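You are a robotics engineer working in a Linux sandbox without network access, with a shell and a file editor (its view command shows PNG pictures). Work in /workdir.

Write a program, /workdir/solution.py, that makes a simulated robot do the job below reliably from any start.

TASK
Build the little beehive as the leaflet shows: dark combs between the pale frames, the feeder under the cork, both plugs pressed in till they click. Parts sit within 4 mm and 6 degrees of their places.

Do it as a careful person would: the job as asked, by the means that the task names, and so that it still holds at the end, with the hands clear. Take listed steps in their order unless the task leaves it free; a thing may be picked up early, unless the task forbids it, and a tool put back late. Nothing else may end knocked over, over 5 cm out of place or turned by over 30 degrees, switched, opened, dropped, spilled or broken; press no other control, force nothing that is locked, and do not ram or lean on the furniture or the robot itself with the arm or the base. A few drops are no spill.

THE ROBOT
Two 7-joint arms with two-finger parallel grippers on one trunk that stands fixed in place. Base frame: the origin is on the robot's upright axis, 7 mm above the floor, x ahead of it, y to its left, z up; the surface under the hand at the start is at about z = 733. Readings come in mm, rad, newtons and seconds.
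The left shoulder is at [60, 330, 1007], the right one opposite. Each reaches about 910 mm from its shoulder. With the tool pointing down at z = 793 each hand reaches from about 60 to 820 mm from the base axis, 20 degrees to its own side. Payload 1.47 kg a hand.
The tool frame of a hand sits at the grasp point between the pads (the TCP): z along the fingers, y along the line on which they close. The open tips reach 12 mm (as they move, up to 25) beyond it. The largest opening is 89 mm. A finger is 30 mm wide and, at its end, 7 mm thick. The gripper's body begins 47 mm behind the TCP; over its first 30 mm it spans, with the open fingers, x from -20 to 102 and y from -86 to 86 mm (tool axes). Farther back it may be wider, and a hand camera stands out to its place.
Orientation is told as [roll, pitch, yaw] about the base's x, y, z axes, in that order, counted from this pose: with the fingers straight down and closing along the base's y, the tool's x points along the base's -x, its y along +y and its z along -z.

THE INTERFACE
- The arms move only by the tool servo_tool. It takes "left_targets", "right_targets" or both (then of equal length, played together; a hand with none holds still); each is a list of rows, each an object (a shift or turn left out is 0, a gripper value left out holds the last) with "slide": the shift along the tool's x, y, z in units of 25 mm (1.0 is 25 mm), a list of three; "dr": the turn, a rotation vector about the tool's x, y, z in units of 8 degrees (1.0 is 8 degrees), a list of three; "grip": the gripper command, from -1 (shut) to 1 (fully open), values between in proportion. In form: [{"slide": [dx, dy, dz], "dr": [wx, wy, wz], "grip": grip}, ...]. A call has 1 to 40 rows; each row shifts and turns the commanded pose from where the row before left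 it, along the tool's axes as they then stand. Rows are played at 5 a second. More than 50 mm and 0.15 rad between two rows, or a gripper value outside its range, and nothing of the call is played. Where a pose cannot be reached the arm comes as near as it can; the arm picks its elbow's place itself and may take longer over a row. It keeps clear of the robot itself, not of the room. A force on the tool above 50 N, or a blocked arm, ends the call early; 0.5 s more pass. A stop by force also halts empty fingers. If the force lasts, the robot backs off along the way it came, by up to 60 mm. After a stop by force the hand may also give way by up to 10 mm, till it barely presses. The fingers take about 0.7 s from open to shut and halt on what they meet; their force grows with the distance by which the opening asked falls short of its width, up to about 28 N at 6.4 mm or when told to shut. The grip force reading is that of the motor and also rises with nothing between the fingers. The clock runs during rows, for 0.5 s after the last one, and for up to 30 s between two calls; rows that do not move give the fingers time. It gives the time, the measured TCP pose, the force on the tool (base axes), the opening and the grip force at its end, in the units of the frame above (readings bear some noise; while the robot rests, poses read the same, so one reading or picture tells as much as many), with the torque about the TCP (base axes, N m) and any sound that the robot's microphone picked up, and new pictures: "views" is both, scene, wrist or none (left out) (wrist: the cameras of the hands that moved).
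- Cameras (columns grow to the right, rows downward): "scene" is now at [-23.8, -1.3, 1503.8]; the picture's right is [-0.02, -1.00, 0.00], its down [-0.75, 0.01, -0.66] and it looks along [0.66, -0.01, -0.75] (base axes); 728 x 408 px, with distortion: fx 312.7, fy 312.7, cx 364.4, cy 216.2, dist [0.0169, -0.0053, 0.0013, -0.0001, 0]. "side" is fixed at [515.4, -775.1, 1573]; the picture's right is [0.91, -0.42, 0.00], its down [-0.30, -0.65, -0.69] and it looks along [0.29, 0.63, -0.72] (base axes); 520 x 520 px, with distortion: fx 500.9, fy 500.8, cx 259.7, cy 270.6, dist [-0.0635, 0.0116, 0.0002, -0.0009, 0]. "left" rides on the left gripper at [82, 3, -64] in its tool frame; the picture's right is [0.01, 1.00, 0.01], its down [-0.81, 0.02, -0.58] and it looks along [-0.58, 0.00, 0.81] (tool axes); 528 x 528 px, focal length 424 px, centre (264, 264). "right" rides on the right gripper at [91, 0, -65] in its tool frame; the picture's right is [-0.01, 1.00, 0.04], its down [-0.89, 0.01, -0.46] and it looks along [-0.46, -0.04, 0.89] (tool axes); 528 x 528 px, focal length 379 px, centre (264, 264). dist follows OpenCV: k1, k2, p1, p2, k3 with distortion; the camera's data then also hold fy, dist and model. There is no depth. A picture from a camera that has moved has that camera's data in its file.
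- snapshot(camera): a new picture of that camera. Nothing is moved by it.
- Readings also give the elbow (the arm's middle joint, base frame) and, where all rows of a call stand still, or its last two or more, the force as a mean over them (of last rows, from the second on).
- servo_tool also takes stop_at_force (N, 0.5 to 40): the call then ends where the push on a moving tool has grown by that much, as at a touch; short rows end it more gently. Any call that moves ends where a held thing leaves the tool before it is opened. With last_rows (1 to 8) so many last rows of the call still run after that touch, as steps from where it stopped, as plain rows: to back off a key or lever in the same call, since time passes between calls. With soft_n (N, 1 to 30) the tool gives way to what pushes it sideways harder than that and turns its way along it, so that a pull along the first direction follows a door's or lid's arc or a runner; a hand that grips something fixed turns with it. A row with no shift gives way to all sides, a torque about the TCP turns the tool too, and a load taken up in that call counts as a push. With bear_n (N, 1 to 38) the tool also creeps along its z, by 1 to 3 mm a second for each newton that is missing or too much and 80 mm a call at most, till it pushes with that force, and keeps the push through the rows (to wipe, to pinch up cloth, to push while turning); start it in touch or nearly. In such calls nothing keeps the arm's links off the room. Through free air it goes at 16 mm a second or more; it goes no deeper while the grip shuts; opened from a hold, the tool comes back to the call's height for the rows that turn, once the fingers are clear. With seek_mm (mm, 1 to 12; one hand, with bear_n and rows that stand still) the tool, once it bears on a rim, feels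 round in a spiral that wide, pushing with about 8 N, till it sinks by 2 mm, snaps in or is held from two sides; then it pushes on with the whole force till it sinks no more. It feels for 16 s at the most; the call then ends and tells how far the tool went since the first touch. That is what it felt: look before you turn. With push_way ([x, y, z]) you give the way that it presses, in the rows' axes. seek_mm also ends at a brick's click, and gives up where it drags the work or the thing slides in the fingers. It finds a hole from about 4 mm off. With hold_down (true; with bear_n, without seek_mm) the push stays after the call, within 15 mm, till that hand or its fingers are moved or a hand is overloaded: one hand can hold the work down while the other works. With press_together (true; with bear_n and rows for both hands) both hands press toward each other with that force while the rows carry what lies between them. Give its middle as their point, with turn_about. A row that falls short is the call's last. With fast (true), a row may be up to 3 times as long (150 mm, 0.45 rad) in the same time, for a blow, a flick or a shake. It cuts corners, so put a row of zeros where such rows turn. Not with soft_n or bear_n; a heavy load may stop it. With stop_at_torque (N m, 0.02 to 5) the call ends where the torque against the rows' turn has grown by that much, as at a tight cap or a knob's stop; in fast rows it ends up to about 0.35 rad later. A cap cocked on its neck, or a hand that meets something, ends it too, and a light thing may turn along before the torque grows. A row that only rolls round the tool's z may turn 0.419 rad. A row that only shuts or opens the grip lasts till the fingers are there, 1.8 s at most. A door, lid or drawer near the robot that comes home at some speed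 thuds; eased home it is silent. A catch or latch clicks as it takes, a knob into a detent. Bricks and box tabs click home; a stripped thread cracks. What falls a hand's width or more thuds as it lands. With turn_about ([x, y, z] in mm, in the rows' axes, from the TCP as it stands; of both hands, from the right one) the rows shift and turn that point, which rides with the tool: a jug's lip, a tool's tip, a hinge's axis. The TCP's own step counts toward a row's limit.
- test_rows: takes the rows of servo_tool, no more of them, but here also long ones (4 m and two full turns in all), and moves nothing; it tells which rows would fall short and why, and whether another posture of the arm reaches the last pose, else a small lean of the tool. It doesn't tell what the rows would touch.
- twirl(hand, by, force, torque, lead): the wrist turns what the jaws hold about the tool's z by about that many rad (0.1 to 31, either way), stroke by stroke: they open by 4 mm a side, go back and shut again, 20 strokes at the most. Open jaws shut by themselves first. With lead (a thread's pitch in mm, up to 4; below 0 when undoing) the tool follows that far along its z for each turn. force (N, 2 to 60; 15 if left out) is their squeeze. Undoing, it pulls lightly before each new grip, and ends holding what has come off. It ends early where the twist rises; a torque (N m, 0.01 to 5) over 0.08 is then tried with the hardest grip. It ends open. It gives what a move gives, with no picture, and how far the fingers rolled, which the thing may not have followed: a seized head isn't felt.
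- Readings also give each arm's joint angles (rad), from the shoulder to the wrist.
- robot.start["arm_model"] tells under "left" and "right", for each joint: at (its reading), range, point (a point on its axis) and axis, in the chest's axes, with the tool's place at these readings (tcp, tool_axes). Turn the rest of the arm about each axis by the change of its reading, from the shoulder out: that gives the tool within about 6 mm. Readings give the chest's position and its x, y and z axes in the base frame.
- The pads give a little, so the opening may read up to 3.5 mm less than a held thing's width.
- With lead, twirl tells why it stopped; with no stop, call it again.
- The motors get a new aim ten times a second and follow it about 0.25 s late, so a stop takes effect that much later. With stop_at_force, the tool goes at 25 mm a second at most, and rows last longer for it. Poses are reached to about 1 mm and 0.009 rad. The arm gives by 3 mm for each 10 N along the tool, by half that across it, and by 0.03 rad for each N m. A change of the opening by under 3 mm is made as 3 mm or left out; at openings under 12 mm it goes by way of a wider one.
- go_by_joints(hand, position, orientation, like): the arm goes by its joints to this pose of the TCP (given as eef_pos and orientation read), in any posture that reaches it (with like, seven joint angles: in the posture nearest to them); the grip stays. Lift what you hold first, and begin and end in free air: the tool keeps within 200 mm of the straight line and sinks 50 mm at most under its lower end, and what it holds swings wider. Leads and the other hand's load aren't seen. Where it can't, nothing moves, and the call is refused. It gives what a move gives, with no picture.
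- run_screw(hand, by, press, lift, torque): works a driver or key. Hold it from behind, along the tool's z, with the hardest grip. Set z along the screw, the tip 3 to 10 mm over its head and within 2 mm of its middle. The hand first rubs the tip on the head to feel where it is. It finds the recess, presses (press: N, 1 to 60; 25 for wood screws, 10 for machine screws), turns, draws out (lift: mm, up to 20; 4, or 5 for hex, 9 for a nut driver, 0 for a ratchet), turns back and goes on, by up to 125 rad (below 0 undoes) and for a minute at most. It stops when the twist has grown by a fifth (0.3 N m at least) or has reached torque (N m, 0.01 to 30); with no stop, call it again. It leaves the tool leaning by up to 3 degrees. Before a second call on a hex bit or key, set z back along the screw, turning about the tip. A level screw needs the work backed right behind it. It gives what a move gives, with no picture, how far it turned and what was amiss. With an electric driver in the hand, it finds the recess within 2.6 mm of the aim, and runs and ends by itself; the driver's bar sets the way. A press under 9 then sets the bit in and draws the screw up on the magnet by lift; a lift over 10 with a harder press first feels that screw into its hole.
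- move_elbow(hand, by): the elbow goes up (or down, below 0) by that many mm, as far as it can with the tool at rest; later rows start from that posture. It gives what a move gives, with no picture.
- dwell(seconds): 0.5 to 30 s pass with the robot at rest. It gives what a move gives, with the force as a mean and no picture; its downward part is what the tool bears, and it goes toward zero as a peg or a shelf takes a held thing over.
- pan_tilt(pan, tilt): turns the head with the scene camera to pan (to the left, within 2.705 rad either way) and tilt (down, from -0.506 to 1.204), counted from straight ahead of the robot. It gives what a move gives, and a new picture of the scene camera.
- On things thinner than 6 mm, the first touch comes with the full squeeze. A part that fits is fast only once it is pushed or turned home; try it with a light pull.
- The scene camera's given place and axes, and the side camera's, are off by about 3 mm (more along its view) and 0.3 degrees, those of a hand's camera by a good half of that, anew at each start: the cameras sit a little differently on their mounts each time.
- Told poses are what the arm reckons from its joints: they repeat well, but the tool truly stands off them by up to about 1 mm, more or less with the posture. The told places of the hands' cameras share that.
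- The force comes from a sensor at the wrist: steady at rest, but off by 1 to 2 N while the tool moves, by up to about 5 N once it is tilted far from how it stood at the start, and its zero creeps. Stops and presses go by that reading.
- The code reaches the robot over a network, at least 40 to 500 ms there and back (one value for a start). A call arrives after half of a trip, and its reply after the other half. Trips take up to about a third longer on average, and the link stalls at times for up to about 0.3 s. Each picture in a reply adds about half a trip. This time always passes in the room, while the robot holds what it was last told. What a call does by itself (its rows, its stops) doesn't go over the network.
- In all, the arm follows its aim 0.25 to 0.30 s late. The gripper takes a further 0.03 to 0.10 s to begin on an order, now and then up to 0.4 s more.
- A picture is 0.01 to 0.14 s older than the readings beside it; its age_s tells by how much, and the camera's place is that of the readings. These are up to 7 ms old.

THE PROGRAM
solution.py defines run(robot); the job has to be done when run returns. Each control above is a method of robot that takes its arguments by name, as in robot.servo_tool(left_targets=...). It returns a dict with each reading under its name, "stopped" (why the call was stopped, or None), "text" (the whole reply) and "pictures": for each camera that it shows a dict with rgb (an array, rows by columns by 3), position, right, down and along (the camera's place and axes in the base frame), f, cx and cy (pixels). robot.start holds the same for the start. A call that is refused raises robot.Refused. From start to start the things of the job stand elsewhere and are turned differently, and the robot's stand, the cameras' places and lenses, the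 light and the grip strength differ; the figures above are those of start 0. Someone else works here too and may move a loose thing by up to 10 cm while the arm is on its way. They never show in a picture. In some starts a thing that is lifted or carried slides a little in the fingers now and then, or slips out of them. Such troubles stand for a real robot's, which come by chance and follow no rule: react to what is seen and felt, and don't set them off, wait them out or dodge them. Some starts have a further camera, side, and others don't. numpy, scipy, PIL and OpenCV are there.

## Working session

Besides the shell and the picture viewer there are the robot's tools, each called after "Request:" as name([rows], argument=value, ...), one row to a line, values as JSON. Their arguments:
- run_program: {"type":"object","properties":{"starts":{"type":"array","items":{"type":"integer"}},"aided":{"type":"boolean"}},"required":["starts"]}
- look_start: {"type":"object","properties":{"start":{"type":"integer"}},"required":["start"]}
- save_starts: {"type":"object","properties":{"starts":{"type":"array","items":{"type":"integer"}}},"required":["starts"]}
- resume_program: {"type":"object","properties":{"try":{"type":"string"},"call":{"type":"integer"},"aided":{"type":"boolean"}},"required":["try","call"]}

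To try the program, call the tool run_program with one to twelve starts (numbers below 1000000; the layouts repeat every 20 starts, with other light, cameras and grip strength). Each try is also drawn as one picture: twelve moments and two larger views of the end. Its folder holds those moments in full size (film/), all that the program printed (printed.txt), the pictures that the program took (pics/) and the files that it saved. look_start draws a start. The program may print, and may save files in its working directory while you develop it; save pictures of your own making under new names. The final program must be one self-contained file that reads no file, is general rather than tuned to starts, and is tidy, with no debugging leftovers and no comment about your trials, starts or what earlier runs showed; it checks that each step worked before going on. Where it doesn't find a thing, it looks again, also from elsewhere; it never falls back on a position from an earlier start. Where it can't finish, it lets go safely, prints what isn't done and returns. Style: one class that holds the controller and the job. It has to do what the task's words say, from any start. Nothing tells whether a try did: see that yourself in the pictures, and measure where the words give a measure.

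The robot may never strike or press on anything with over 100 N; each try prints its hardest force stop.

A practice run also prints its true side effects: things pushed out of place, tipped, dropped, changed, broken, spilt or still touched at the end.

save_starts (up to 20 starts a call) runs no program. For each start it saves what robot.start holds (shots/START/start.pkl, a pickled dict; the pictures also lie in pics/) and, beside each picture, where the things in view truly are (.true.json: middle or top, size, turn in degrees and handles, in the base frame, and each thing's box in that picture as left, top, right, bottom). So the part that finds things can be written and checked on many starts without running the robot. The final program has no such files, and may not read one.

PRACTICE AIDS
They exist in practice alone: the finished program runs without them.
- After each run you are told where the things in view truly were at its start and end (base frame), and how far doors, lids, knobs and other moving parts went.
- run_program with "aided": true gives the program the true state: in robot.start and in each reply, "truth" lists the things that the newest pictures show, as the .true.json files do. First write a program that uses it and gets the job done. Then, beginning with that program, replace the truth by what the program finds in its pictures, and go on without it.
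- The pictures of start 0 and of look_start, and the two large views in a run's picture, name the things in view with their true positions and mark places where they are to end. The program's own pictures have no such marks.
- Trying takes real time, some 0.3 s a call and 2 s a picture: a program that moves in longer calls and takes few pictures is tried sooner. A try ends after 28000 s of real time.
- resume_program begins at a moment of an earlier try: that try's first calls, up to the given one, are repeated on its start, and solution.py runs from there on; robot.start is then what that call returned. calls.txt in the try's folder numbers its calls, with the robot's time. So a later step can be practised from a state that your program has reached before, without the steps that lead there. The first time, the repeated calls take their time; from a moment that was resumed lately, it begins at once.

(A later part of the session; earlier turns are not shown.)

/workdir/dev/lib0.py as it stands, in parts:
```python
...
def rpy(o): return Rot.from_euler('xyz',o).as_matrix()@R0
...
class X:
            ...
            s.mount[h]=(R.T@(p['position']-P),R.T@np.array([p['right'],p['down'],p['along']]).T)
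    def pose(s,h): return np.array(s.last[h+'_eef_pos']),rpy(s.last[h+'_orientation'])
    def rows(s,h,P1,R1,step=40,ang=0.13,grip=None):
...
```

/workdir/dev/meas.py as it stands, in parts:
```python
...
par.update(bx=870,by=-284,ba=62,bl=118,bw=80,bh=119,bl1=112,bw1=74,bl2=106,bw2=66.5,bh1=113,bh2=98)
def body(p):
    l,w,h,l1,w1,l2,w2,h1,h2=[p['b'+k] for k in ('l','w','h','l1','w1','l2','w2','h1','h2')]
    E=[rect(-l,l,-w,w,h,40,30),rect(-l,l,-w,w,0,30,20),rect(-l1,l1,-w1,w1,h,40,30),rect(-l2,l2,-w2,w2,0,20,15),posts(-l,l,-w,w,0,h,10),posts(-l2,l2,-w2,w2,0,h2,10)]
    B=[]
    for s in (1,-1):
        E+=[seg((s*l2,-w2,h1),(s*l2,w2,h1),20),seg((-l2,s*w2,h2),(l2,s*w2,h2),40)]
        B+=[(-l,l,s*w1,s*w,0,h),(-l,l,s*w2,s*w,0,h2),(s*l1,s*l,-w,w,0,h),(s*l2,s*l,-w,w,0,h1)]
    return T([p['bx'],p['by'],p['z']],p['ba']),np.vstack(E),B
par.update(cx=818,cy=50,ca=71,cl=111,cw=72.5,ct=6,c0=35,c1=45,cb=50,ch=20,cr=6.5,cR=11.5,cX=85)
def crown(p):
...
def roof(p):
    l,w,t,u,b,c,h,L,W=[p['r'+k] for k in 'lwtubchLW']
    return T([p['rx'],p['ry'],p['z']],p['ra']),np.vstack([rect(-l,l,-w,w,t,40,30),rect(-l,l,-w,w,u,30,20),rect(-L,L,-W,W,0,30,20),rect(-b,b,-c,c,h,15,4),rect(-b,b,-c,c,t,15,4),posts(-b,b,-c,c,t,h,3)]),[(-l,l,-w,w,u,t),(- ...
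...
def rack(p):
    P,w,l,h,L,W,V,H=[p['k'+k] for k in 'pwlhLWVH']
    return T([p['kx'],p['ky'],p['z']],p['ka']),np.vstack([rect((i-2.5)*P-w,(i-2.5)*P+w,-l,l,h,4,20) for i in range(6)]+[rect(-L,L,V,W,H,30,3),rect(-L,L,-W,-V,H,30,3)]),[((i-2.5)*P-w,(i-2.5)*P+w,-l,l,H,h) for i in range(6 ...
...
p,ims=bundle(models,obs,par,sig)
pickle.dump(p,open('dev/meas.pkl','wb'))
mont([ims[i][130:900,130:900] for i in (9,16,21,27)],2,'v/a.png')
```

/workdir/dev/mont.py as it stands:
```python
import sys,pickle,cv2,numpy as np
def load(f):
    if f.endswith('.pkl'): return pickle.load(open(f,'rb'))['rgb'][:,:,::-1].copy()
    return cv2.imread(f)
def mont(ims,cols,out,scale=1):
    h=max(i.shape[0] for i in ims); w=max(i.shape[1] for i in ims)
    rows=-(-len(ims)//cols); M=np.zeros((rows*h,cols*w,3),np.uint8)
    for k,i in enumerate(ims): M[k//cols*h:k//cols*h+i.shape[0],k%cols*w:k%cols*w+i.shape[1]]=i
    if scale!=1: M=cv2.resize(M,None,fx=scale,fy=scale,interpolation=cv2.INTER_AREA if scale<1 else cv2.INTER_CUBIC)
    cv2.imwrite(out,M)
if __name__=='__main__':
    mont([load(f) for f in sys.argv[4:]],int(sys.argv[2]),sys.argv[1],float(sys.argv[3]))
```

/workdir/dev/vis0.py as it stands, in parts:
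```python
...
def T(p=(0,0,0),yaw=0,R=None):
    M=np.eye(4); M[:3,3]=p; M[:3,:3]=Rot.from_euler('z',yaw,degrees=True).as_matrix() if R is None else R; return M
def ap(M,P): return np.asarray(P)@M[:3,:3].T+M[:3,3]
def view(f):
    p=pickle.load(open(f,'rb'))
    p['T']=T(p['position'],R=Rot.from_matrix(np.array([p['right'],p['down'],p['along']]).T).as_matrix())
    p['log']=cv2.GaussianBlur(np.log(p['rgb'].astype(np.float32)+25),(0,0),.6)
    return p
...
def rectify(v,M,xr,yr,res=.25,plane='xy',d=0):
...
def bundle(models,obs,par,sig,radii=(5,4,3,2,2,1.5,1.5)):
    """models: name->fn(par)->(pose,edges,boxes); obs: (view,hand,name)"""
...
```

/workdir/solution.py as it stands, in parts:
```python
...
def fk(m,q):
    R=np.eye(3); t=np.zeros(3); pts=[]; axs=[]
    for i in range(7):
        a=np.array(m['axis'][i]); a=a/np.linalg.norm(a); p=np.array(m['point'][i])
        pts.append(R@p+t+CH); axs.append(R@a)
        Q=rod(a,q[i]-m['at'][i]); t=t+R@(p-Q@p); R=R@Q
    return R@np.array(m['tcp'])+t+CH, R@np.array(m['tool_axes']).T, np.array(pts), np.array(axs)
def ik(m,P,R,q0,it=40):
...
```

```bash
cd /workdir; D=runs/007_start12; grep "^FEEL\|^TRUTH\|^grip\|^refused\|stopped" $D/printed.txt | sed "s/'name': //; s/'size': \[[^]]*\], //; s/, 'box.*//; s/ q \[[^]]*\]//; s/\.0\b//g; s/'//g" | cut -c1-230
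```

```text
grip 0 0 22.7 [-0.1, -0.1, -0.1] [0.02, -0.01, 0.01] None
move left [420 380 735] err [-0.2  0.5 21.3] [0.06 0.11 0.  ] F [0.3, -0.2, 0.3] gap 0 stopped in row 11 (left hand): the force on the tool changed by as much as was asked; the commanded pose now lies on the rows line, as far alon
FEEL touch [419.7, 380.5, 756.3] [0.004, 0.002, 3.14] [0.2, -0.3, 0.3] [0.04, 0.04, 0.01] 0 []
grip 20 19.9 0.1 [-0.1, -0.3, -0.3] [0.05, -0.02, 0] None
move left [420 380 735] err [ 1.1  0.5 22.1] [0. 0. 0.] F [0.3, -0.1, 0.6] gap 19.9 stopped in row 10 (left hand): the force on the tool changed by as much as was asked; the commanded pose now lies on the rows line, as far along a
FEEL touch [421, 380.5, 757.1] [0.004, 0.002, 3.14] [0.5, -0.2, 0.8] [0.04, -0.01, 0] 19.9 []
grip 40 40.2 0.1 [-0.1, 0.1, -0.1] [-0.01, -0.01, 0] None
move left [420 380 735] err [ 0.1 -0.7 20.9] [0. 0. 0.] F [0, -0.2, 0.5] gap 40.2 stopped in row 11 (left hand): the force on the tool changed by as much as was asked; the commanded pose now lies on the rows line, as far along as 
FEEL touch [420, 379.2, 755.9] [0.004, 0.002, 3.14] [0, -0.2, 0.4] [0.04, 0, 0.01] 40.2 []
grip 60 60.1 0 [-0.3, -0.1, 0] [0.02, -0.04, 0] None
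move left [420 380 735] err [-0.1  0.7 17.9] [0. 0. 0.] F [0.2, -0.1, 0.1] gap 60.1 stopped in row 14 (left hand): the force on the tool changed by as much as was asked; the commanded pose now lies on the rows line, as far along a
FEEL touch [419.9, 380.7, 752.9] [0.004, 0.002, 3.14] [0.1, -0.1, 0.1] [0.01, 0.02, 0] 60.1 []
grip 89 88.9 0 [0, -0.3, -0.2] [0.06, 0.01, 0] None
move left [420 380 735] err [ 0.2 -0.2  9.3] [0. 0. 0.] F [-0.1, -0.4, 0.1] gap 88.9 stopped in row 24 (left hand): the force on the tool changed by as much as was asked; the commanded pose now lies on the rows line, as far along 
FEEL touch [420.2, 379.8, 744.3] [0.004, 0.002, 3.14] [-0.2, -0.4, 0.1] [0.06, 0, 0.02] 88.9 []
grip 75 74.9 0.1 [0, -0.1, 0] [0.01, 0.01, 0] None
grip 0 59.7 28 [0.1, -0.3, -0.2] [0.05, 0.01, 0.01] None
FEEL slide [578.2, 281.6, 897.9] [0.002, -0.262, -0.035] [0, -0.1, -0.5] [0.02, -0.01, 0] 59.7 []
TRUTH [{blue entrance slide, centre: [596, 281, 861], yaw: -92, tilt: 0, foot_top_z: [832, 890]}]
jump right [373.8  -39.25 892.99] err [97.4  30.35 -6.39] [ 34.74 -21.5   96.93] like [ 1.94  1.69 -0.77  2.59  1.12 -1.61  1.29] stopped (right hand): the arm was blocked; the commanded pose is now the measured one t 72.8
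move left [579 282 798] err [0.3 1.3 3. ] [ 0.11 -0.01  0.39] F [-0.2, 0.3, 0.2] gap 59.3 stopped in row 8 (left hand): the force on the tool changed by as much as was asked; the commanded pose now lies on the rows line, as far al
grip 75 75.7 0.1 [-0.1, 0.1, -0.1] [-0.01, -0.01, 0] None
grip 50 50.3 0 [0.1, -0.5, 0.3] [0.08, 0.01, 0] None
grip 0 21.4 27.3 [-0.1, -0.6, 0.4] [0.09, -0.02, 0] None
FEEL red [597.2, 337.5, 892.9] [0.002, 0, 1.569] [0.1, -0.2, 0] [0.04, 0.02, -0.01] 21.4 []
TRUTH [{red cell plug, centre: [597, 338, 867], yaw: -92, tilt: 0, foot_top_z: [854, 879]}]
grip 50 50.3 0.1 [0, -0.3, 0.1] [0.04, 0, 0] None
grip 50 50.3 0.1 [0, -0.3, 0.3] [0.04, 0, 0] None
grip 0 0 22.6 [0, -0.5, 0.1] [0.08, 0.01, 0] None
FEEL cork [413.5, 201.9, 886.4] [0, -0.005, 1.571] [-0.1, -0.5, -0.3] [0.08, -0.02, 0] 0 []
TRUTH [{cork bung, centre: [473, 203, 741], yaw: -70, tilt: 0, foot_top_z: [732, 751]}]
grip 50 49.5 0.3 [-0.1, -0.3, 0] [0.05, -0.01, 0] None
grip 45 44.9 0.1 [-0.2, -0.7, 0.1] [0.1, -0.02, 0.05] None
grip 0 17.9 28.2 [-1.6, -1, 6.5] [0.18, 0.2, 0.08] None
FEEL roof [767.5, 322.2, 901] [0.002, 0.435, 2.926] [-0.1, 0, -3.6] [0.02, 0.04, 0] 17.9 []
TRUTH [{zinc hive roof, centre: [774, 321, 860], yaw: -12, tilt: 0, foot_top_z: [826, 895]}]
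refused it found no way there; nothing moved [-0.33  1.44  0.65  1.34  1.63  1.8  -2.7 ]
move left [767. 322. 802.] err [ 1.3 -0.5  4.4] [ 0.18  0.1  -0.02] F [0.5, -0.5, -2.8] gap 17.6 stopped in row 11 (left hand): the force on the tool changed by as much as was asked; the commanded pose now lies on the rows line, a
grip 50 49.5 0 [-0.2, 0, 0.3] [0.02, -0.01, 0] None
jump right [ 652.  -140.3  958. ] err [-179.3   53.7  -88.4] [ 94.53  49.5  -61.61] like [ 0.35  0.54 -0.06  1.33  0.03  1.27  0.32] stopped (right hand): the arm was blocked (hand on something outside); the commanded pose is now 
grip 36 35.9 0.1 [-0.2, -0.5, 2.4] [-0.39, -0.05, -0.04] None
move right [ 652.  -140.3  858. ] err [-96.   29.1   7.2] [ 49.65  26.04 -32.81] F [-1.8, -0.3, 4.2] gap 35.5 stopped in row 9 (right hand): the force on the tool changed by as much as was asked; the commanded pose now lies on the
grip 0 0 22.6 [-0.5, -0.1, 2] [-0.26, 0.03, -0.06] None
FEEL dark [554.9, -111.7, 994.6] [-0.79, 0.626, -2.819] [-0.3, 0, 1.9] [-0.24, 0.04, -0.05] 0 []
TRUTH [{dark comb frame, centre: [654, -141, 797], yaw: -92, tilt: 0, foot_top_z: [748, 847]}, {name: dark comb frame, centre: [647, -323, 797], size: [19, 145, 99], yaw: -92, tilt: 0, foot_top_z: [748, 847]}, {name: dark comb fra
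move right [ 652.  -140.3  858. ] err [-0.1 -0.2 12.9] [-0.06  0.11 -0.05] F [-0.2, 0.2, 0.4] gap 0 stopped in row 9 (right hand): the force on the tool changed by as much as was asked; the commanded pose now lies on the rows line
grip 36 35.9 0 [-0.4, 0, -0.2] [0, -0.06, 0.01] None
grip 36 35.9 0.1 [-0.3, 0.2, -0.4] [-0.05, -0.05, 0.01] None
grip 0 19.1 27.9 [-0.5, -0.2, 3.8] [-0.11, 0.02, -0.03] None
FEEL feeder [650.4, -185.4, 987.6] [-0.005, -0.002, 3.11] [-0.4, 0.2, -1] [-0.05, -0.06, 0.01] 18.7 []
TRUTH [{green feeder, centre: [654, -186, 925], yaw: -92, tilt: 0, foot_top_z: [875, 975]}]
grip 36 35.9 0 [-0.2, 0.9, 2.3] [-0.07, -0.04, 0.02] None
grip 25 25 0.1 [-0.3, 0.1, -0.3] [-0.03, -0.06, 0.01] None
grip 0 10.1 27.9 [-1.2, -0.4, 2.3] [-0.06, 0.06, 0.04] None
FEEL floor [551.7, -47.6, 778.4] [0.002, -0.002, -3.091] [-1.5, -0.5, 2.1] [-0.13, -0.11, 0.03] 10.1 []
FEEL floor [552.1, -47.9, 781.4] [0.007, -0.002, -3.088] [-0.7, 0.4, -4.2] [-0.24, -0.12, 0.09] 10.1 []
TRUTH [{hive floor, centre: [563, 52, 748], yaw: 93, tilt: 1, foot_top_z: [732, 765]}]
FEEL floor [469, -111.2, 785.8] [-0.024, -0.002, -3.052] [-0.8, 11.1, -1] [0.04, 0.18, 0.85] 9.8 []
TRUTH [{hive floor, centre: [474, -10, 749], yaw: 99, tilt: 1, foot_top_z: [732, 766]}]
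move right [ 370 -100  782] err [ 91.1 -18.1   3.9] [  0.81   0.1  -46.47] F [-0.3, 0.3, -0.2] gap 0 stopped in row 3 (right hand): the held thing left the tool; the commanded pose is now the measured one t 284.7
FEEL floor [461.7, -118.2, 785.6] [-0.012, 0.009, 3.08] [-0.5, 0.3, -0.2] [-0.05, -0.09, 0.01] 0 []
TRUTH [{hive floor, centre: [474, -10, 747], yaw: 99, tilt: 0, foot_top_z: [732, 762]}]
FEEL floor [462, -118.6, 810.7] [-0.012, 0.009, 3.08] [-0.4, 0.3, -0.2] [-0.05, -0.07, 0] 0 []
TRUTH [{hive floor, centre: [474, -10, 747], yaw: 99, tilt: 0, foot_top_z: [732, 762]}]
grip 30 30 0 [-0.2, 0.3, -0.2] [-0.05, -0.04, 0.01] None
TRUTH [{yellow hive body, centre: [874, -286, 791], yaw: 62, tilt: 0, foot_top_z: [732, 851]}]
grip 45 44.9 0 [-0.5, 0.3, 0.7] [-0.11, -0.03, -0.05] None
grip 0 12.1 27.8 [-0.2, 0.6, 0.8] [-0.16, -0.01, -0.05] None
TRUTH [{yellow hive body, centre: [874, -286, 791], yaw: 62, tilt: 0, foot_top_z: [732, 851]}]
FEEL body [803.8, -248.2, 874.9] [-0.004, 0.525, -2.065] [-0.3, 0.5, -3.8] [0.01, 0.32, -0.03] 12.1 []
TRUTH [{yellow hive body, centre: [874, -284, 824], yaw: 62, tilt: 1, foot_top_z: [761, 886]}]
FEEL body [600.2, -150.3, 1011] [-0.004, 0.524, 2.794] [-0.8, 0.2, -4.7] [0.3, -0.22, 0.01] 12.1 []
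TRUTH [{yellow hive body, centre: [575, -225, 957], yaw: -20, tilt: 1, foot_top_z: [895, 1020]}]
FEEL body [499.2, -99.8, 1008.9] [-0.014, 0.522, -0.537] [0.4, 0.4, -5.2] [-0.35, 0.25, 0.07] 12.1 []
TRUTH [{yellow hive body, centre: [538, -33, 955], yaw: 150, tilt: 2, foot_top_z: [892, 1018]}]
TRUTH [{yellow hive body, centre: [538, -33, 955], yaw: 150, tilt: 2, foot_top_z: [892, 1018]}]
```

```bash
cd /workdir
D=runs/007_start12; python3 - <<'E'
import sys; sys.path.insert(0,'dev')
from mont import *
D='runs/007_start12/'
ims=[(255*(load(D+n+'.pkl')/255)**.7).astype(np.uint8) for n in 'slide0 slide3 red0 red1 feeder1 feeder2 guide0 guide1 guide2'.split()]
mont(ims,3,'v/a.png',.9)
E
```

```text
(no output)
```

View /workdir/v/a.png

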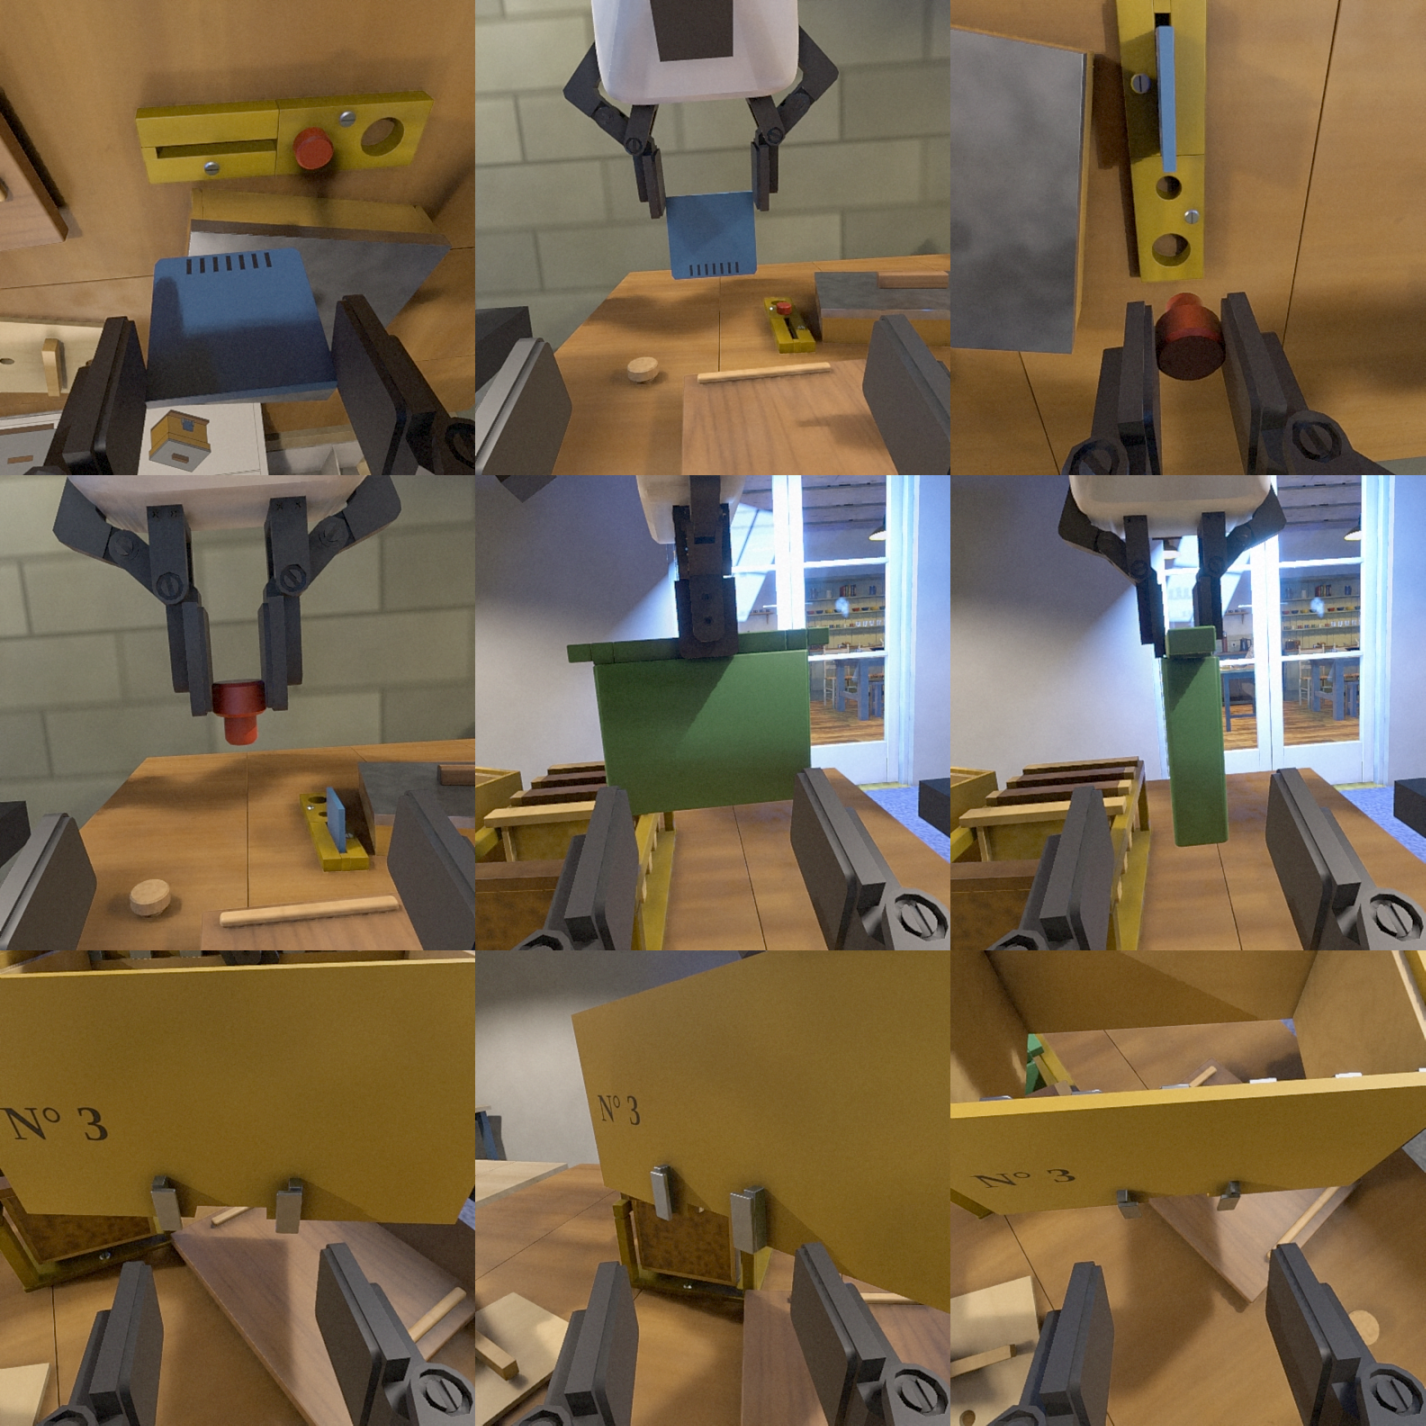

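```bash
cd /workdir; cat > dev/t.py <<'E'
import sys; sys.path.insert(0,'dev')
from vis0 import *; from mont import mont
from lib0 import rpy
D='runs/007_start12/'; p=pickle.load(open('dev/meas.pkl','rb'))
def V(n,h):
    v=view(D+n+'.pkl'); v['T']=v['T']@T([p[h+c] for c in 'xyz'],R=Rot.from_rotvec([p[h+c] for c in 'abc'],degrees=True).as_matrix()); return v
def tool(v,h): return T(v['state'][h+'_eef_pos'],R=rpy(v['state'][h+'_orientation']))
F=T(R=np.diag([-1,1,-1]))
v=V('red1','R'); a=rectify(v,tool(v,'left')@F,(-65,65),(-50,70),.25,'yz',d=0)
v=V('feeder1','L'); b=rectify(v,tool(v,'right')@F,(-85,85),(-120,40),.33,'xz',d=-12)
v=V('slide3','R'); c=rectify(v,tool(v,'left')@F,(-95,95),(-75,100),.37,'yz',d=0)
src=open('dev/meas.py').read(); exec(src[src.index('def body(p)'):src.index('par.update(cx')])
par=dict(p); par.update(bx=535.5,by=-37.3,ba=150,z=896,t1=0,t2=0)
def body2(p):
    M,E,B=body(p); return M@T([0,0,60])@T(R=Rot.from_rotvec([p['t1'],p['t2'],0],degrees=True).as_matrix())@T([0,0,-60]),E,B
par['t1']=1.5
sig={k:0 for k in par}; sig.update(bx=5,by=5,ba=5,z=5,t1=3,t2=3)
q,ims=bundle({'b':body2},[(view(D+f'guide{i}.pkl'),'L','b') for i in range(3)]+[(view(D+'body4.pkl'),'R','b')],par,sig,radii=(8,6,4,3,2,2))
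M=body2(q)[0]
d=np.vstack([rectify(V('guide0','L'),M,(-50,50),(-10,40),.2,'xz',d=-89.6),rectify(V('guide1','L'),M,(-50,50),(-10,40),.2,'xz',d=-89.6)])
e=np.vstack([rectify(V('guide2','L'),M,(-50,50),(-100,-70),.2,'xy',d=27),rectify(V('guide0','L'),M,(-50,50),(-100,-70),.2,'xy',d=27)])
f=cv2.resize(ims[3],(480,480),interpolation=cv2.INTER_AREA)
mont([a,b,c,d,e,f],3,'v/a.png')
E
python3 dev/t.py
```

```text
b 100 0.33; b 57 0.63; b 158 0.23; b 86 0.56; 
{'z': 895.82, 'bx': 534.98, 'by': -37.2, 'ba': 149.69, 't1': 1.4, 't2': -0.94}
```

View /workdir/v/a.png

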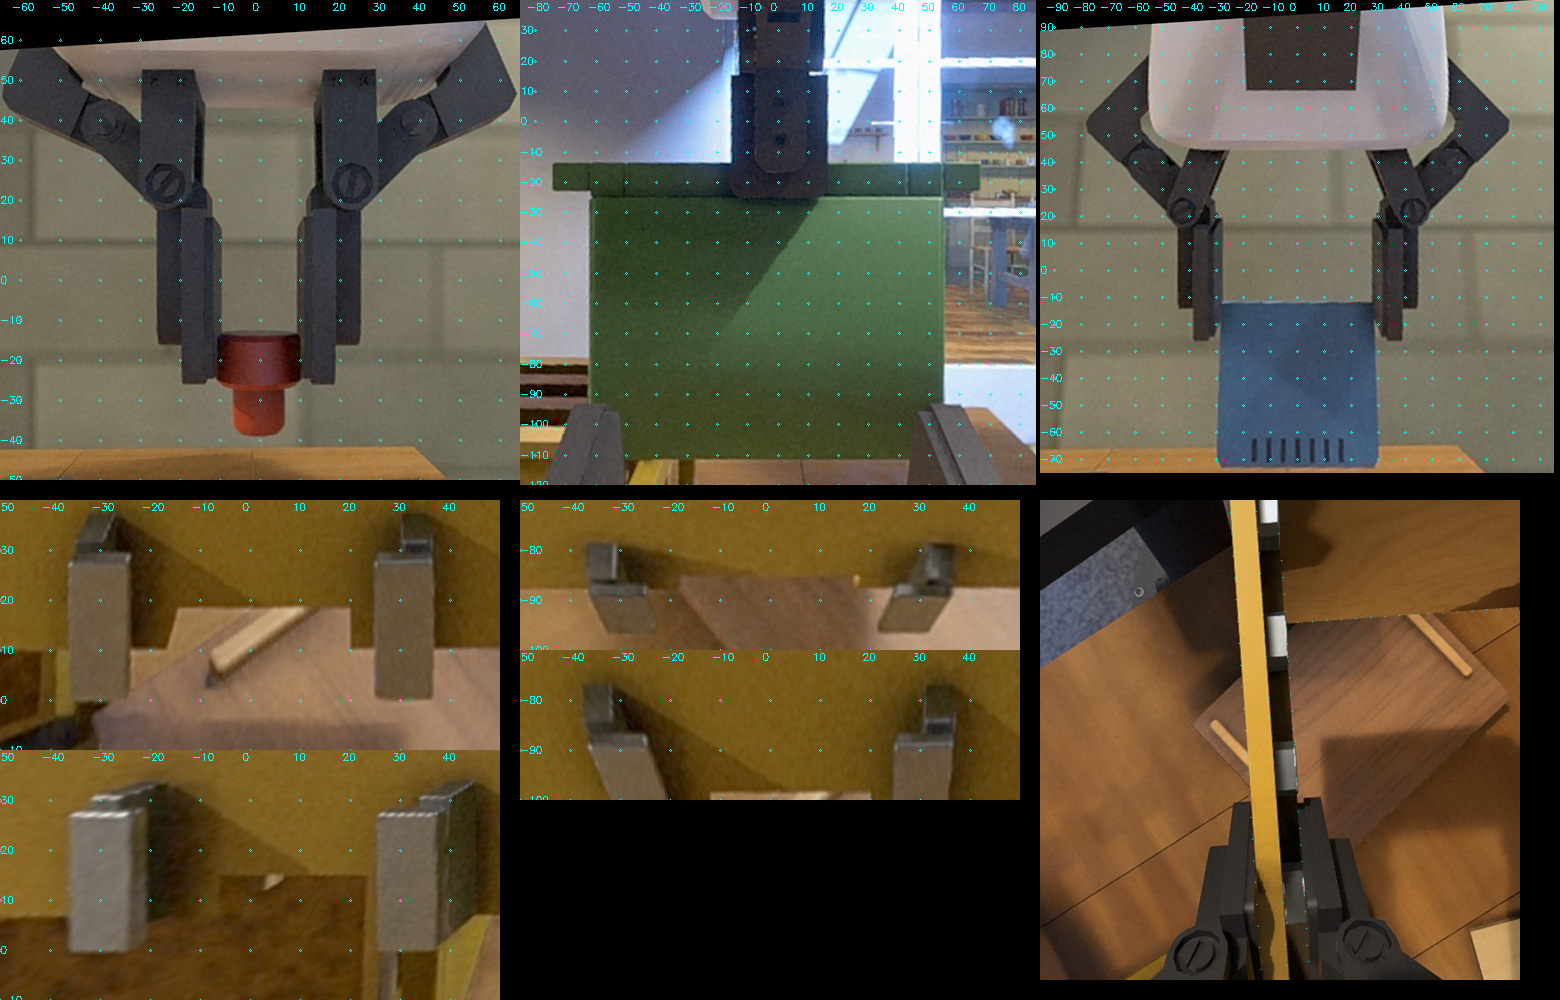

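```bash
cd /workdir
grep "^move\|^jump" runs/007_start12/printed.txt | tail -42 | sed 's/err.* q / q /; s/stopped.*//; s/None t.*//' | sed -n '1,12p;29,40p'
cat > dev/t.py <<'E'
import sys; sys.path.insert(0,'dev')
from vis0 import *; from mont import mont
import json,glob
def truth(s):
    th={}
    for f in glob.glob(f'shots/{s}/pics/*.true.json'):
        for t in json.load(open(f))['things']: th[(t['name'],tuple(t['centre']))]=t
    return list(th.values())
def rackpose(s):
    f=np.array([t['centre'] for t in truth(s) if 'frame' in t['name'] or 'feeder' in t['name']]); f=f[np.argsort(-f[:,1])]
    d=f[-1]-f[0]; z=[t for t in truth(s) if 'floor' in t['name']][0]['foot_top_z'][0]
    sl=[t for t in truth(s) if 'slide' in t['name']][0]['centre']
    return T([*f.mean(0)[:2],z],np.degrees(np.arctan2(d[1],d[0]))+90),sl
o=np.array([946,308,732.]); u=np.array([14.4,-413,0]); v=np.array([175,5,244.])
M0=np.linalg.inv(rackpose(12)[0]); ims=[]
for s in range(20):
    M,sl=rackpose(s); print(s,ap(np.linalg.inv(M),sl)[:2],end=' ')
    ds=[pickle.load(open(f'shots/{k}/start.pkl','rb'))['pictures']['side'] for k in (s,s+20)]; p=max(ds,key=lambda p:p['f'])
    a,b=np.meshgrid(np.linspace(-.15,1.15,300),np.linspace(1.05,.15,150)); P=ap(M@M0,o+a[...,None]*u+b[...,None]*v)
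    Q=(P-p['position'])@np.array([p['right'],p['down'],p['along']]).T
    uv=cv2.projectPoints(Q.reshape(-1,3),np.zeros(3),np.zeros(3),np.array([[p['f'],0,p['cx']],[0,p['fy'],p['cy']],[0,0,1]]),p['dist'])[0].reshape(150,300,2).astype(np.float32)
    ims.append(cv2.remap(p['rgb'][:,:,::-1],uv[...,0],uv[...,1],cv2.INTER_CUBIC))
mont(ims,5,'v/a.png')
E
python3 dev/t.py
```

```text
move left [ 650  200 1100]  q [-0.136, -0.079, 0.401, 2.171, 0.794, 0.117, -0.812] 
move left [767. 322. 852.]  q [-0.049, 0.668, 0.059, 1.59, 0.127, 0.457, -0.333] 
move left [767. 322. 802.]  q [-0.058, 0.754, 0.072, 1.595, 0.133, 0.367, -0.349] 
move left [717.5 321.7 925.2]  q [-0.068, 0.403, 0.07, 1.789, 0.133, 0.532, -0.328] 
jump left [ 450  350 1000]  q [-0.073, -0.286, 0.017, 2.241, 0.01, 1.187, -0.059] 
jump right [ 652.  -140.3  958. ]  q [-0.169, 0.761, 0.159, 1.995, 1.33, 1.73, -2.388] 
move right [ 652.  -140.3  858. ]  q [0.073, 0.309, 0.08, 2.173, 1.391, 0.878, -1.532] 
move right [ 556.  -112.   994.2]  q [0.066, 0.056, 0.063, 2.138, 1.19, 0.986, -1.197] 
move right [ 520 -120 1000]  q [0.211, 0.098, 0.225, 1.833, -0.024, 1.206, 0.443] 
jump left [528.61   5.33 920.24]  q [-0.239, 0.815, 0.443, 1.981, 1.649, 1.574, -2.77] 
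move right [ 520 -120 1000]  q [0.278, 0.105, 0.159, 1.82, -0.014, 1.222, 2.012] 
move right [ 652.  -140.3  988. ]  q [0.133, 0.545, 0.262, 1.253, -0.14, 1.36, 0.419] 
move right [ 370 -100  782]  q [0.55, 0.253, -0.065, 2.318, 0.042, 0.56, 0.513] 
move right [ 461.7 -118.2  810.6]  q [0.55, 0.194, -0.068, 2.306, 0.031, 0.628, 0.52] 
move right [ 462.  -118.6  781.7]  q [0.545, 0.255, -0.061, 2.314, 0.044, 0.562, 0.51] 
move right [ 461.7 -118.4  985.9]  q [0.536, -0.073, -0.052, 2.082, 0.002, 1.119, 0.545] 
jump right [ 835.54 -285.09 1039.71]  q [0.08, 0.803, -0.03, 0.848, -0.007, 1.007, 0.065] 
jump right [ 804.6 -248.   916. ]  q [-0.216, 0.941, 0.405, 0.972, 0.159, 1.021, -1.157] 
move right [ 804.6 -248.   836. ]  q [-0.206, 1.012, 0.37, 1.061, 0.202, 0.869, -1.234] 
move right [ 804.4 -248.3  876.3]  q [-0.208, 0.963, 0.372, 1.038, 0.202, 0.937, -1.206] 
move right [ 770 -248 1010]  q [-0.246, 0.716, 0.393, 1.082, 0.218, 1.119, -1.127] 
move right [ 600 -150 1010]  q [0.269, 0.054, 0.159, 1.998, -0.541, 0.766, 1.105] 
move right [ 500 -100 1010]  q [0.279, 0.351, 0.023, 1.482, 0.363, 1.679, -2.335] 
jump left [608.87 122.29 941.5 ]  q [-0.204, 0.84, 0.227, 1.368, 1.059, 1.698, -2.232] 
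0 [-69.27 537.27] 1 [-69.93 534.45] 2 [-68.91 542.88] 3 [-70.61 536.51] 4 [-71.03 535.61] 5 [-68.74 537.49] 6 [-69.46 534.97] 7 [-69.15 531.19] 8 [-69.52 535.77] 9 [-69.56 530.03] 10 [-70.45 535.9 ] 11 [-69.24 538.79] 12 [-69.27 534.46] 13 [-68.54 534.5 ] 14 [-71.45 534.19] 15 [-70.65 535.55] 16 [-71.41 535.78] 17 [-69.46 536.61] 18 [-70.2  536.91] 19 [-94.21 531.24] 
```

View /workdir/v/a.png

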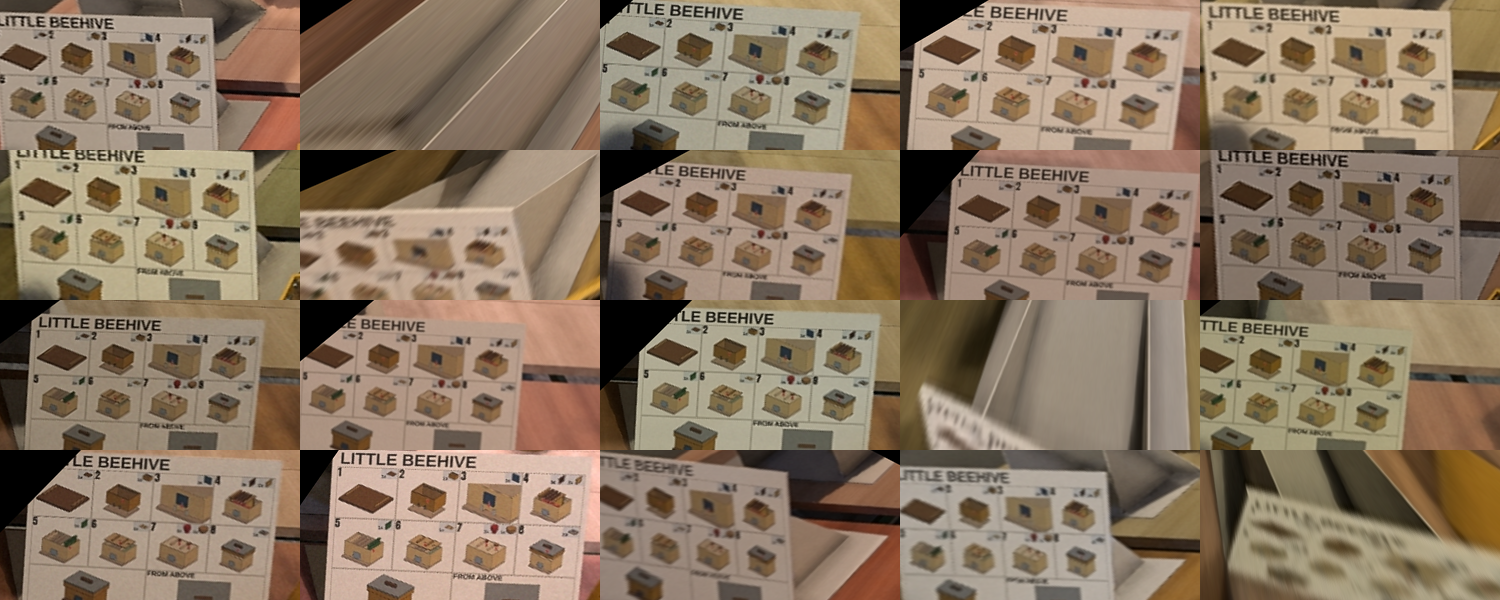

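```bash
cd /workdir; mkdir -p src
cat > src/10_geometry.py <<'E'
"""Builds the little beehive: floor, body, entrance slide, frames, feeder, crown board, plugs, roof.

Parts are found by fitting edge models to the pictures of the hand cameras. Lengths are in mm, angles
in rad, and poses are 4 x 4 matrices in the base frame unless a name says otherwise.
"""
import itertools
from types import SimpleNamespace

import cv2
import numpy as np
from scipy.spatial.transform import Rotation

HANDS = ("left", "right")
DEG = np.pi / 180


# ---------------------------------------------------------------- poses

def shift(x=0.0, y=0.0, z=0.0):
    pose = np.eye(4)
    pose[:3, 3] = x, y, z
    return pose


def turn(x=0.0, y=0.0, z=0.0):
    """The turn by a rotation vector."""
    pose = np.eye(4)
    pose[:3, :3] = cv2.Rodrigues(np.array([x, y, z], float))[0]
    return pose


def twist(six):
    return shift(*six[:3]) @ turn(*six[3:6])


def flat(x, y, z, yaw=0.0):
    return shift(x, y, z) @ turn(z=yaw)


def inverse(pose):
    result = np.eye(4)
    result[:3, :3] = pose[:3, :3].T
    result[:3, 3] = -pose[:3, :3].T @ pose[:3, 3]
    return result


def apply(pose, points):
    return np.asarray(points, float) @ pose[:3, :3].T + pose[:3, 3]


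def rotvec(pose):
    return Rotation.from_matrix(pose[:3, :3]).as_rotvec()


def yaw_of(pose):
    return np.arctan2(pose[1, 0] - pose[0, 1], pose[0, 0] + pose[1, 1])


def tilt_of(pose):
    return np.arccos(np.clip(pose[2, 2], -1, 1))


def wrap(angle):
    return (angle + np.pi) % (2 * np.pi) - np.pi


def norm(vectors):
    return np.linalg.norm(vectors, axis=-1)


def apart(first, second):
    """Distance and angle between two poses."""
    return norm(first[:3, 3] - second[:3, 3]), norm(rotvec(inverse(first) @ second))


def between(first, second, share):
    pose = first @ turn(*share * rotvec(inverse(first) @ second))
    pose[:3, 3] += share * (second[:3, 3] - first[:3, 3])
    return pose


TOOL_DOWN = np.diag([-1.0, 1.0, -1.0, 1.0])


def pointing(heading, lean=0.0):
    """Tool axes with the camera on the side of `heading` and the fingers leaning out that way."""
    return turn(z=heading + np.pi) @ turn(y=lean) @ TOOL_DOWN


E
cat > src/20_arm.py <<'E'
# ---------------------------------------------------------------- arms

def spin(axis, angles):
    """Rotation matrices about y (axis 1) or z (axis 2)."""
    i, j = (axis + 1) % 3, (axis + 2) % 3
    result = np.zeros(np.shape(angles) + (3, 3))
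    result[..., axis, axis] = 1
    result[..., i, i] = result[..., j, j] = np.cos(angles)
    result[..., j, i] = np.sin(angles)
    result[..., i, j] = -np.sin(angles)
    return result


def make_arm(model, chest):
    """The links of an arm, whose joints turn about z and y in turn when all of them read zero."""
    pose, points, signs = np.eye(4), [], []
    for at, point, axis in zip(model["at"], np.array(model["point"]), np.array(model["axis"])):
        points.append(apply(pose, point))
        signs.append(np.sign(np.sum(pose[:3, :3] @ axis)))
        pose = pose @ shift(*point) @ turn(*-at * axis / norm(axis)) @ shift(*-point)
    in_plane = np.array([1.0, 0.0, 1.0])
    return SimpleNamespace(
        shoulder=points[0] + chest, signs=np.array(signs), limits=np.array(model["range"]),
        upper=(points[3] - points[0]) * in_plane, fore=(points[4] - points[3]) * in_plane,
        hand=(apply(pose, model["tcp"]) - points[4]) * in_plane,
        tool=np.round(pose[:3, :3] @ np.array(model["tool_axes"]).T))


def forward(arm, joints):
    """For rows of joint angles: the tool poses, and the middles of balls that cover the arm."""
    angles = np.atleast_2d(joints) * arm.signs
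    frames = list(itertools.accumulate((spin(2 - k % 2, angles[:, k]) for k in range(7)), np.matmul))
    elbow = arm.shoulder + frames[2] @ arm.upper
    bend = elbow + frames[3] @ (arm.fore * [1, 0, 0.2])
    wrist = elbow + frames[3] @ arm.fore
    tools = np.tile(np.eye(4), (len(angles), 1, 1))
    tools[:, :3, :3] = frames[6] @ arm.tool
    tools[:, :3, 3] = wrist + frames[5] @ arm.hand
    balls = [(arm.shoulder + elbow) / 2, elbow] + [bend + (wrist - bend) * k / 4 for k in range(5)]
    balls += [wrist + frames[5] @ [0, side, 0] for side in (-30, 30)]
    balls += [wrist + frames[5] @ (arm.hand * [1, 0, k]) for k in (0, 0.2, 0.4)]
    return tools, np.stack(balls, axis=1)


ARM_BALLS = np.array([70, 75, 60, 52, 52, 55, 52, 50, 50, 52, 48, 48.0])


def postures(arm, tool, margin=0.1):
    """The joint angles that reach a tool pose, with a cost for each, the easiest first."""
    q7 = np.tile(np.arange(-3.0, 3.0, 0.025), 2)
    branch = np.repeat([1, -1], len(q7) // 2)
    frame6 = tool[:3, :3] @ arm.tool.T @ spin(2, -q7)
    reach = tool[:3, 3] - frame6 @ arm.hand - arm.shoulder
    upper, fore = norm(arm.upper), norm(arm.fore)
    cosine = (norm(reach) ** 2 - upper ** 2 - fore ** 2) / (2 * upper * fore)
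    bend = np.arccos(np.clip(cosine, -1, 1))
    q4 = bend + np.arctan2(arm.upper[0], arm.upper[2]) - np.arctan2(arm.fore[0], arm.fore[2])
    in4 = spin(1, -q4) @ arm.upper + arm.fore
    in6 = np.einsum("nij,ni->nj", frame6, reach)
    ratio = in4[:, 2] / np.hypot(in6[:, 0], in6[:, 2])
    q6 = branch * np.arccos(np.clip(ratio, -1, 1)) - np.arctan2(in6[:, 0], in6[:, 2])
    in5 = np.einsum("nij,nj->ni", spin(1, q6), in6)
    q5 = np.arctan2(0, in4[:, 0]) - np.arctan2(in5[:, 1], in5[:, 0])
    frame3 = frame6 @ spin(1, -q6) @ spin(2, -q5) @ spin(1, -q4)
    q1 = np.arctan2(frame3[:, 1, 2], frame3[:, 0, 2])
    q2 = np.arccos(np.clip(frame3[:, 2, 2], -1, 1))
    q3 = np.arctan2(frame3[:, 2, 1], -frame3[:, 2, 0])
    back = np.abs(q3) > np.pi / 2
    q1, q2, q3 = q1 + np.pi * back, np.where(back, -q2, q2), q3 + np.pi * back
    joints = wrap(np.stack([q1, q2, q3, q4, q5, q6, q7], axis=1)) * arm.signs
    room = np.minimum(joints - arm.limits[:, 0], arm.limits[:, 1] - joints).min(axis=1)
    swivel = np.arcsin(frame3[:, 2, 1])
    level = np.cross([0, 0, 1], reach)
    elbow_up = np.sum(frame3[:, :, 1] * level, axis=1) / norm(level)
    cost = (swivel ** 2 + 2 * (1 - elbow_up) + 0.25 * joints[:, 4] ** 2 + 0.15 * joints[:, 2] ** 2
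            + 12 * np.maximum(0.45 - room, 0) ** 2 + 6 * np.maximum(0.7 - bend, 0) ** 2)
    good = np.flatnonzero((bend > 2 * margin) & (np.abs(ratio) < 1) & (room > margin) & (elbow_up > 0.2))
    order = good[np.argsort(cost[good])]
    return joints[order], cost[order]


E
cat > dev/t.py <<'E'
import pickle,time
exec(open('src/10_geometry.py').read()+open('src/20_arm.py').read())
np.set_printoptions(precision=2,suppress=True,linewidth=200)
d=pickle.load(open('shots/12/start.pkl','rb'))
for h in HANDS:
    arm=make_arm(d['arm_model'][h],np.array(d['chest position'])); print(arm.upper,arm.fore,arm.hand,arm.signs)
    print(forward(arm,d[h+'_joint angles'])[0][0,:3,3],d[h+'_eef_pos'])
    sg=1 if h=='left' else -1
    for P,hd,ln in [((700,300,900),180,0),((700,300,900),0,0),((670,120,1230),0,30),((450,250,1230),0,30),((900,300,830),0,45),((560,250,1050),120,0),((560,250,1050),-120,0),((500,300,1020),180,-20)]:
        tool=shift(P[0],sg*P[1],P[2])@pointing(sg*hd*DEG,ln*DEG); t=time.time(); q,c=postures(arm,tool); t=time.time()-t
        if h=='right': print(P,hd,ln,len(q),q[:1],c[:1],abs(forward(arm,q)[0]-tool).max() if len(q) else None,round(t,4))
E
python3 dev/t.py
cat src/10_geometry.py src/20_arm.py > solution.py; cat >> solution.py <<'E'
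import pickle
def run(robot):
    st=robot.start; out=[]
    arms={h:make_arm(st['arm_model'][h],np.array(st['chest position'])) for h in HANDS}
    def go(h,tool):
        q,c=postures(arms[h],tool)
        o=Rotation.from_matrix((tool@TOOL_DOWN)[:3,:3]).as_euler('xyz')
        try: r=robot.go_by_joints(hand=h,position=tool[:3,3].tolist(),orientation=o.tolist(),like=q[0].tolist())
        except robot.Refused as e: print('REFUSED',e,tool[:3,3]); return
        if r['stopped'] or abs(np.array(r[h+'_joint angles'])-q[0]).max()>.3: print(r['stopped'],r[h+'_joint angles'],q[0].round(2))
    def snap(c):
        r=robot.snapshot(camera=c); out.append((c,r))
    for h,s in (('left',1),('right',-1)):
        for x,y,z,hd,ln in [(520,300,1040,-110,-5),(600,60,1040,-60,0),(450,150,1200,0,30),(660,110,1210,0,32),(680,400,1210,0,32),(700,300,1040,0,60),(620,420,1040,80,0),(430,480,1200,10,30),(250,600,1100,50,0)]:
            go(h,shift(x,s*y,z)@pointing(s*hd*DEG,ln*DEG))
            if x>300: snap(h)
    r=robot.pan_tilt(pan=0,tilt=.85); out.append(('scene',r))
    pickle.dump((st,out),open('survey.pkl','wb'))
E
```

```text
[ 52.47  -0.   292.99] [-77.54   0.   342.53] [-75.97   0.   246.86] [-1.  1. -1.  1. -1.  1. -1.]
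[443.   297.59 991.22] [443.4, 297.5, 991.7]
[ 52.43  -0.   293.04] [-77.5    0.   342.61] [-75.84  -0.   246.83] [1. 1. 1. 1. 1. 1. 1.]
[ 378.56 -572.59 1063.7 ] [378.5, -573.0, 1063.8]
(700, 300, 900) 180 0 28 [[-0.43  0.78  0.73  1.3  -0.52  1.26 -2.83]] [1.22] 4.547473508864641e-13 0.0006
(700, 300, 900) 0 0 42 [[ 0.04  0.65  0.01  1.32 -0.01  1.17  0.05]] [0.] 5.115907697472721e-13 0.0006
(670, 120, 1230) 0 30 34 [[ 0.44  0.31 -0.06  1.07 -0.18  1.27  0.4 ]] [0.01] 6.821210263296962e-13 0.0006
(450, 250, 1230) 0 30 84 [[ 0.24 -0.58  0.03  2.   -0.12  1.21  0.27]] [0.] 6.821210263296962e-13 0.0006
(900, 300, 830) 0 45 54 [[ 0.05  1.13 -0.03  1.05 -0.06  0.17  0.1 ]] [0.02] 7.958078640513122e-13 0.0006
(560, 250, 1050) 120 0 55 [[ 0.2   0.09 -0.04  1.69  0.    1.36  2.25]] [0.] 4.547473508864641e-13 0.0005
(560, 250, 1050) -120 0 54 [[ 0.01  0.09  0.16  1.69 -0.01  1.36 -1.93]] [0.] 1.1368683772161603e-12 0.0006
(500, 300, 1020) 180 -20 121 [[ 0.87 -0.5  -0.69  2.35 -0.49  0.88 -2.7 ]] [0.49] 7.389644451905042e-13 0.0006
```

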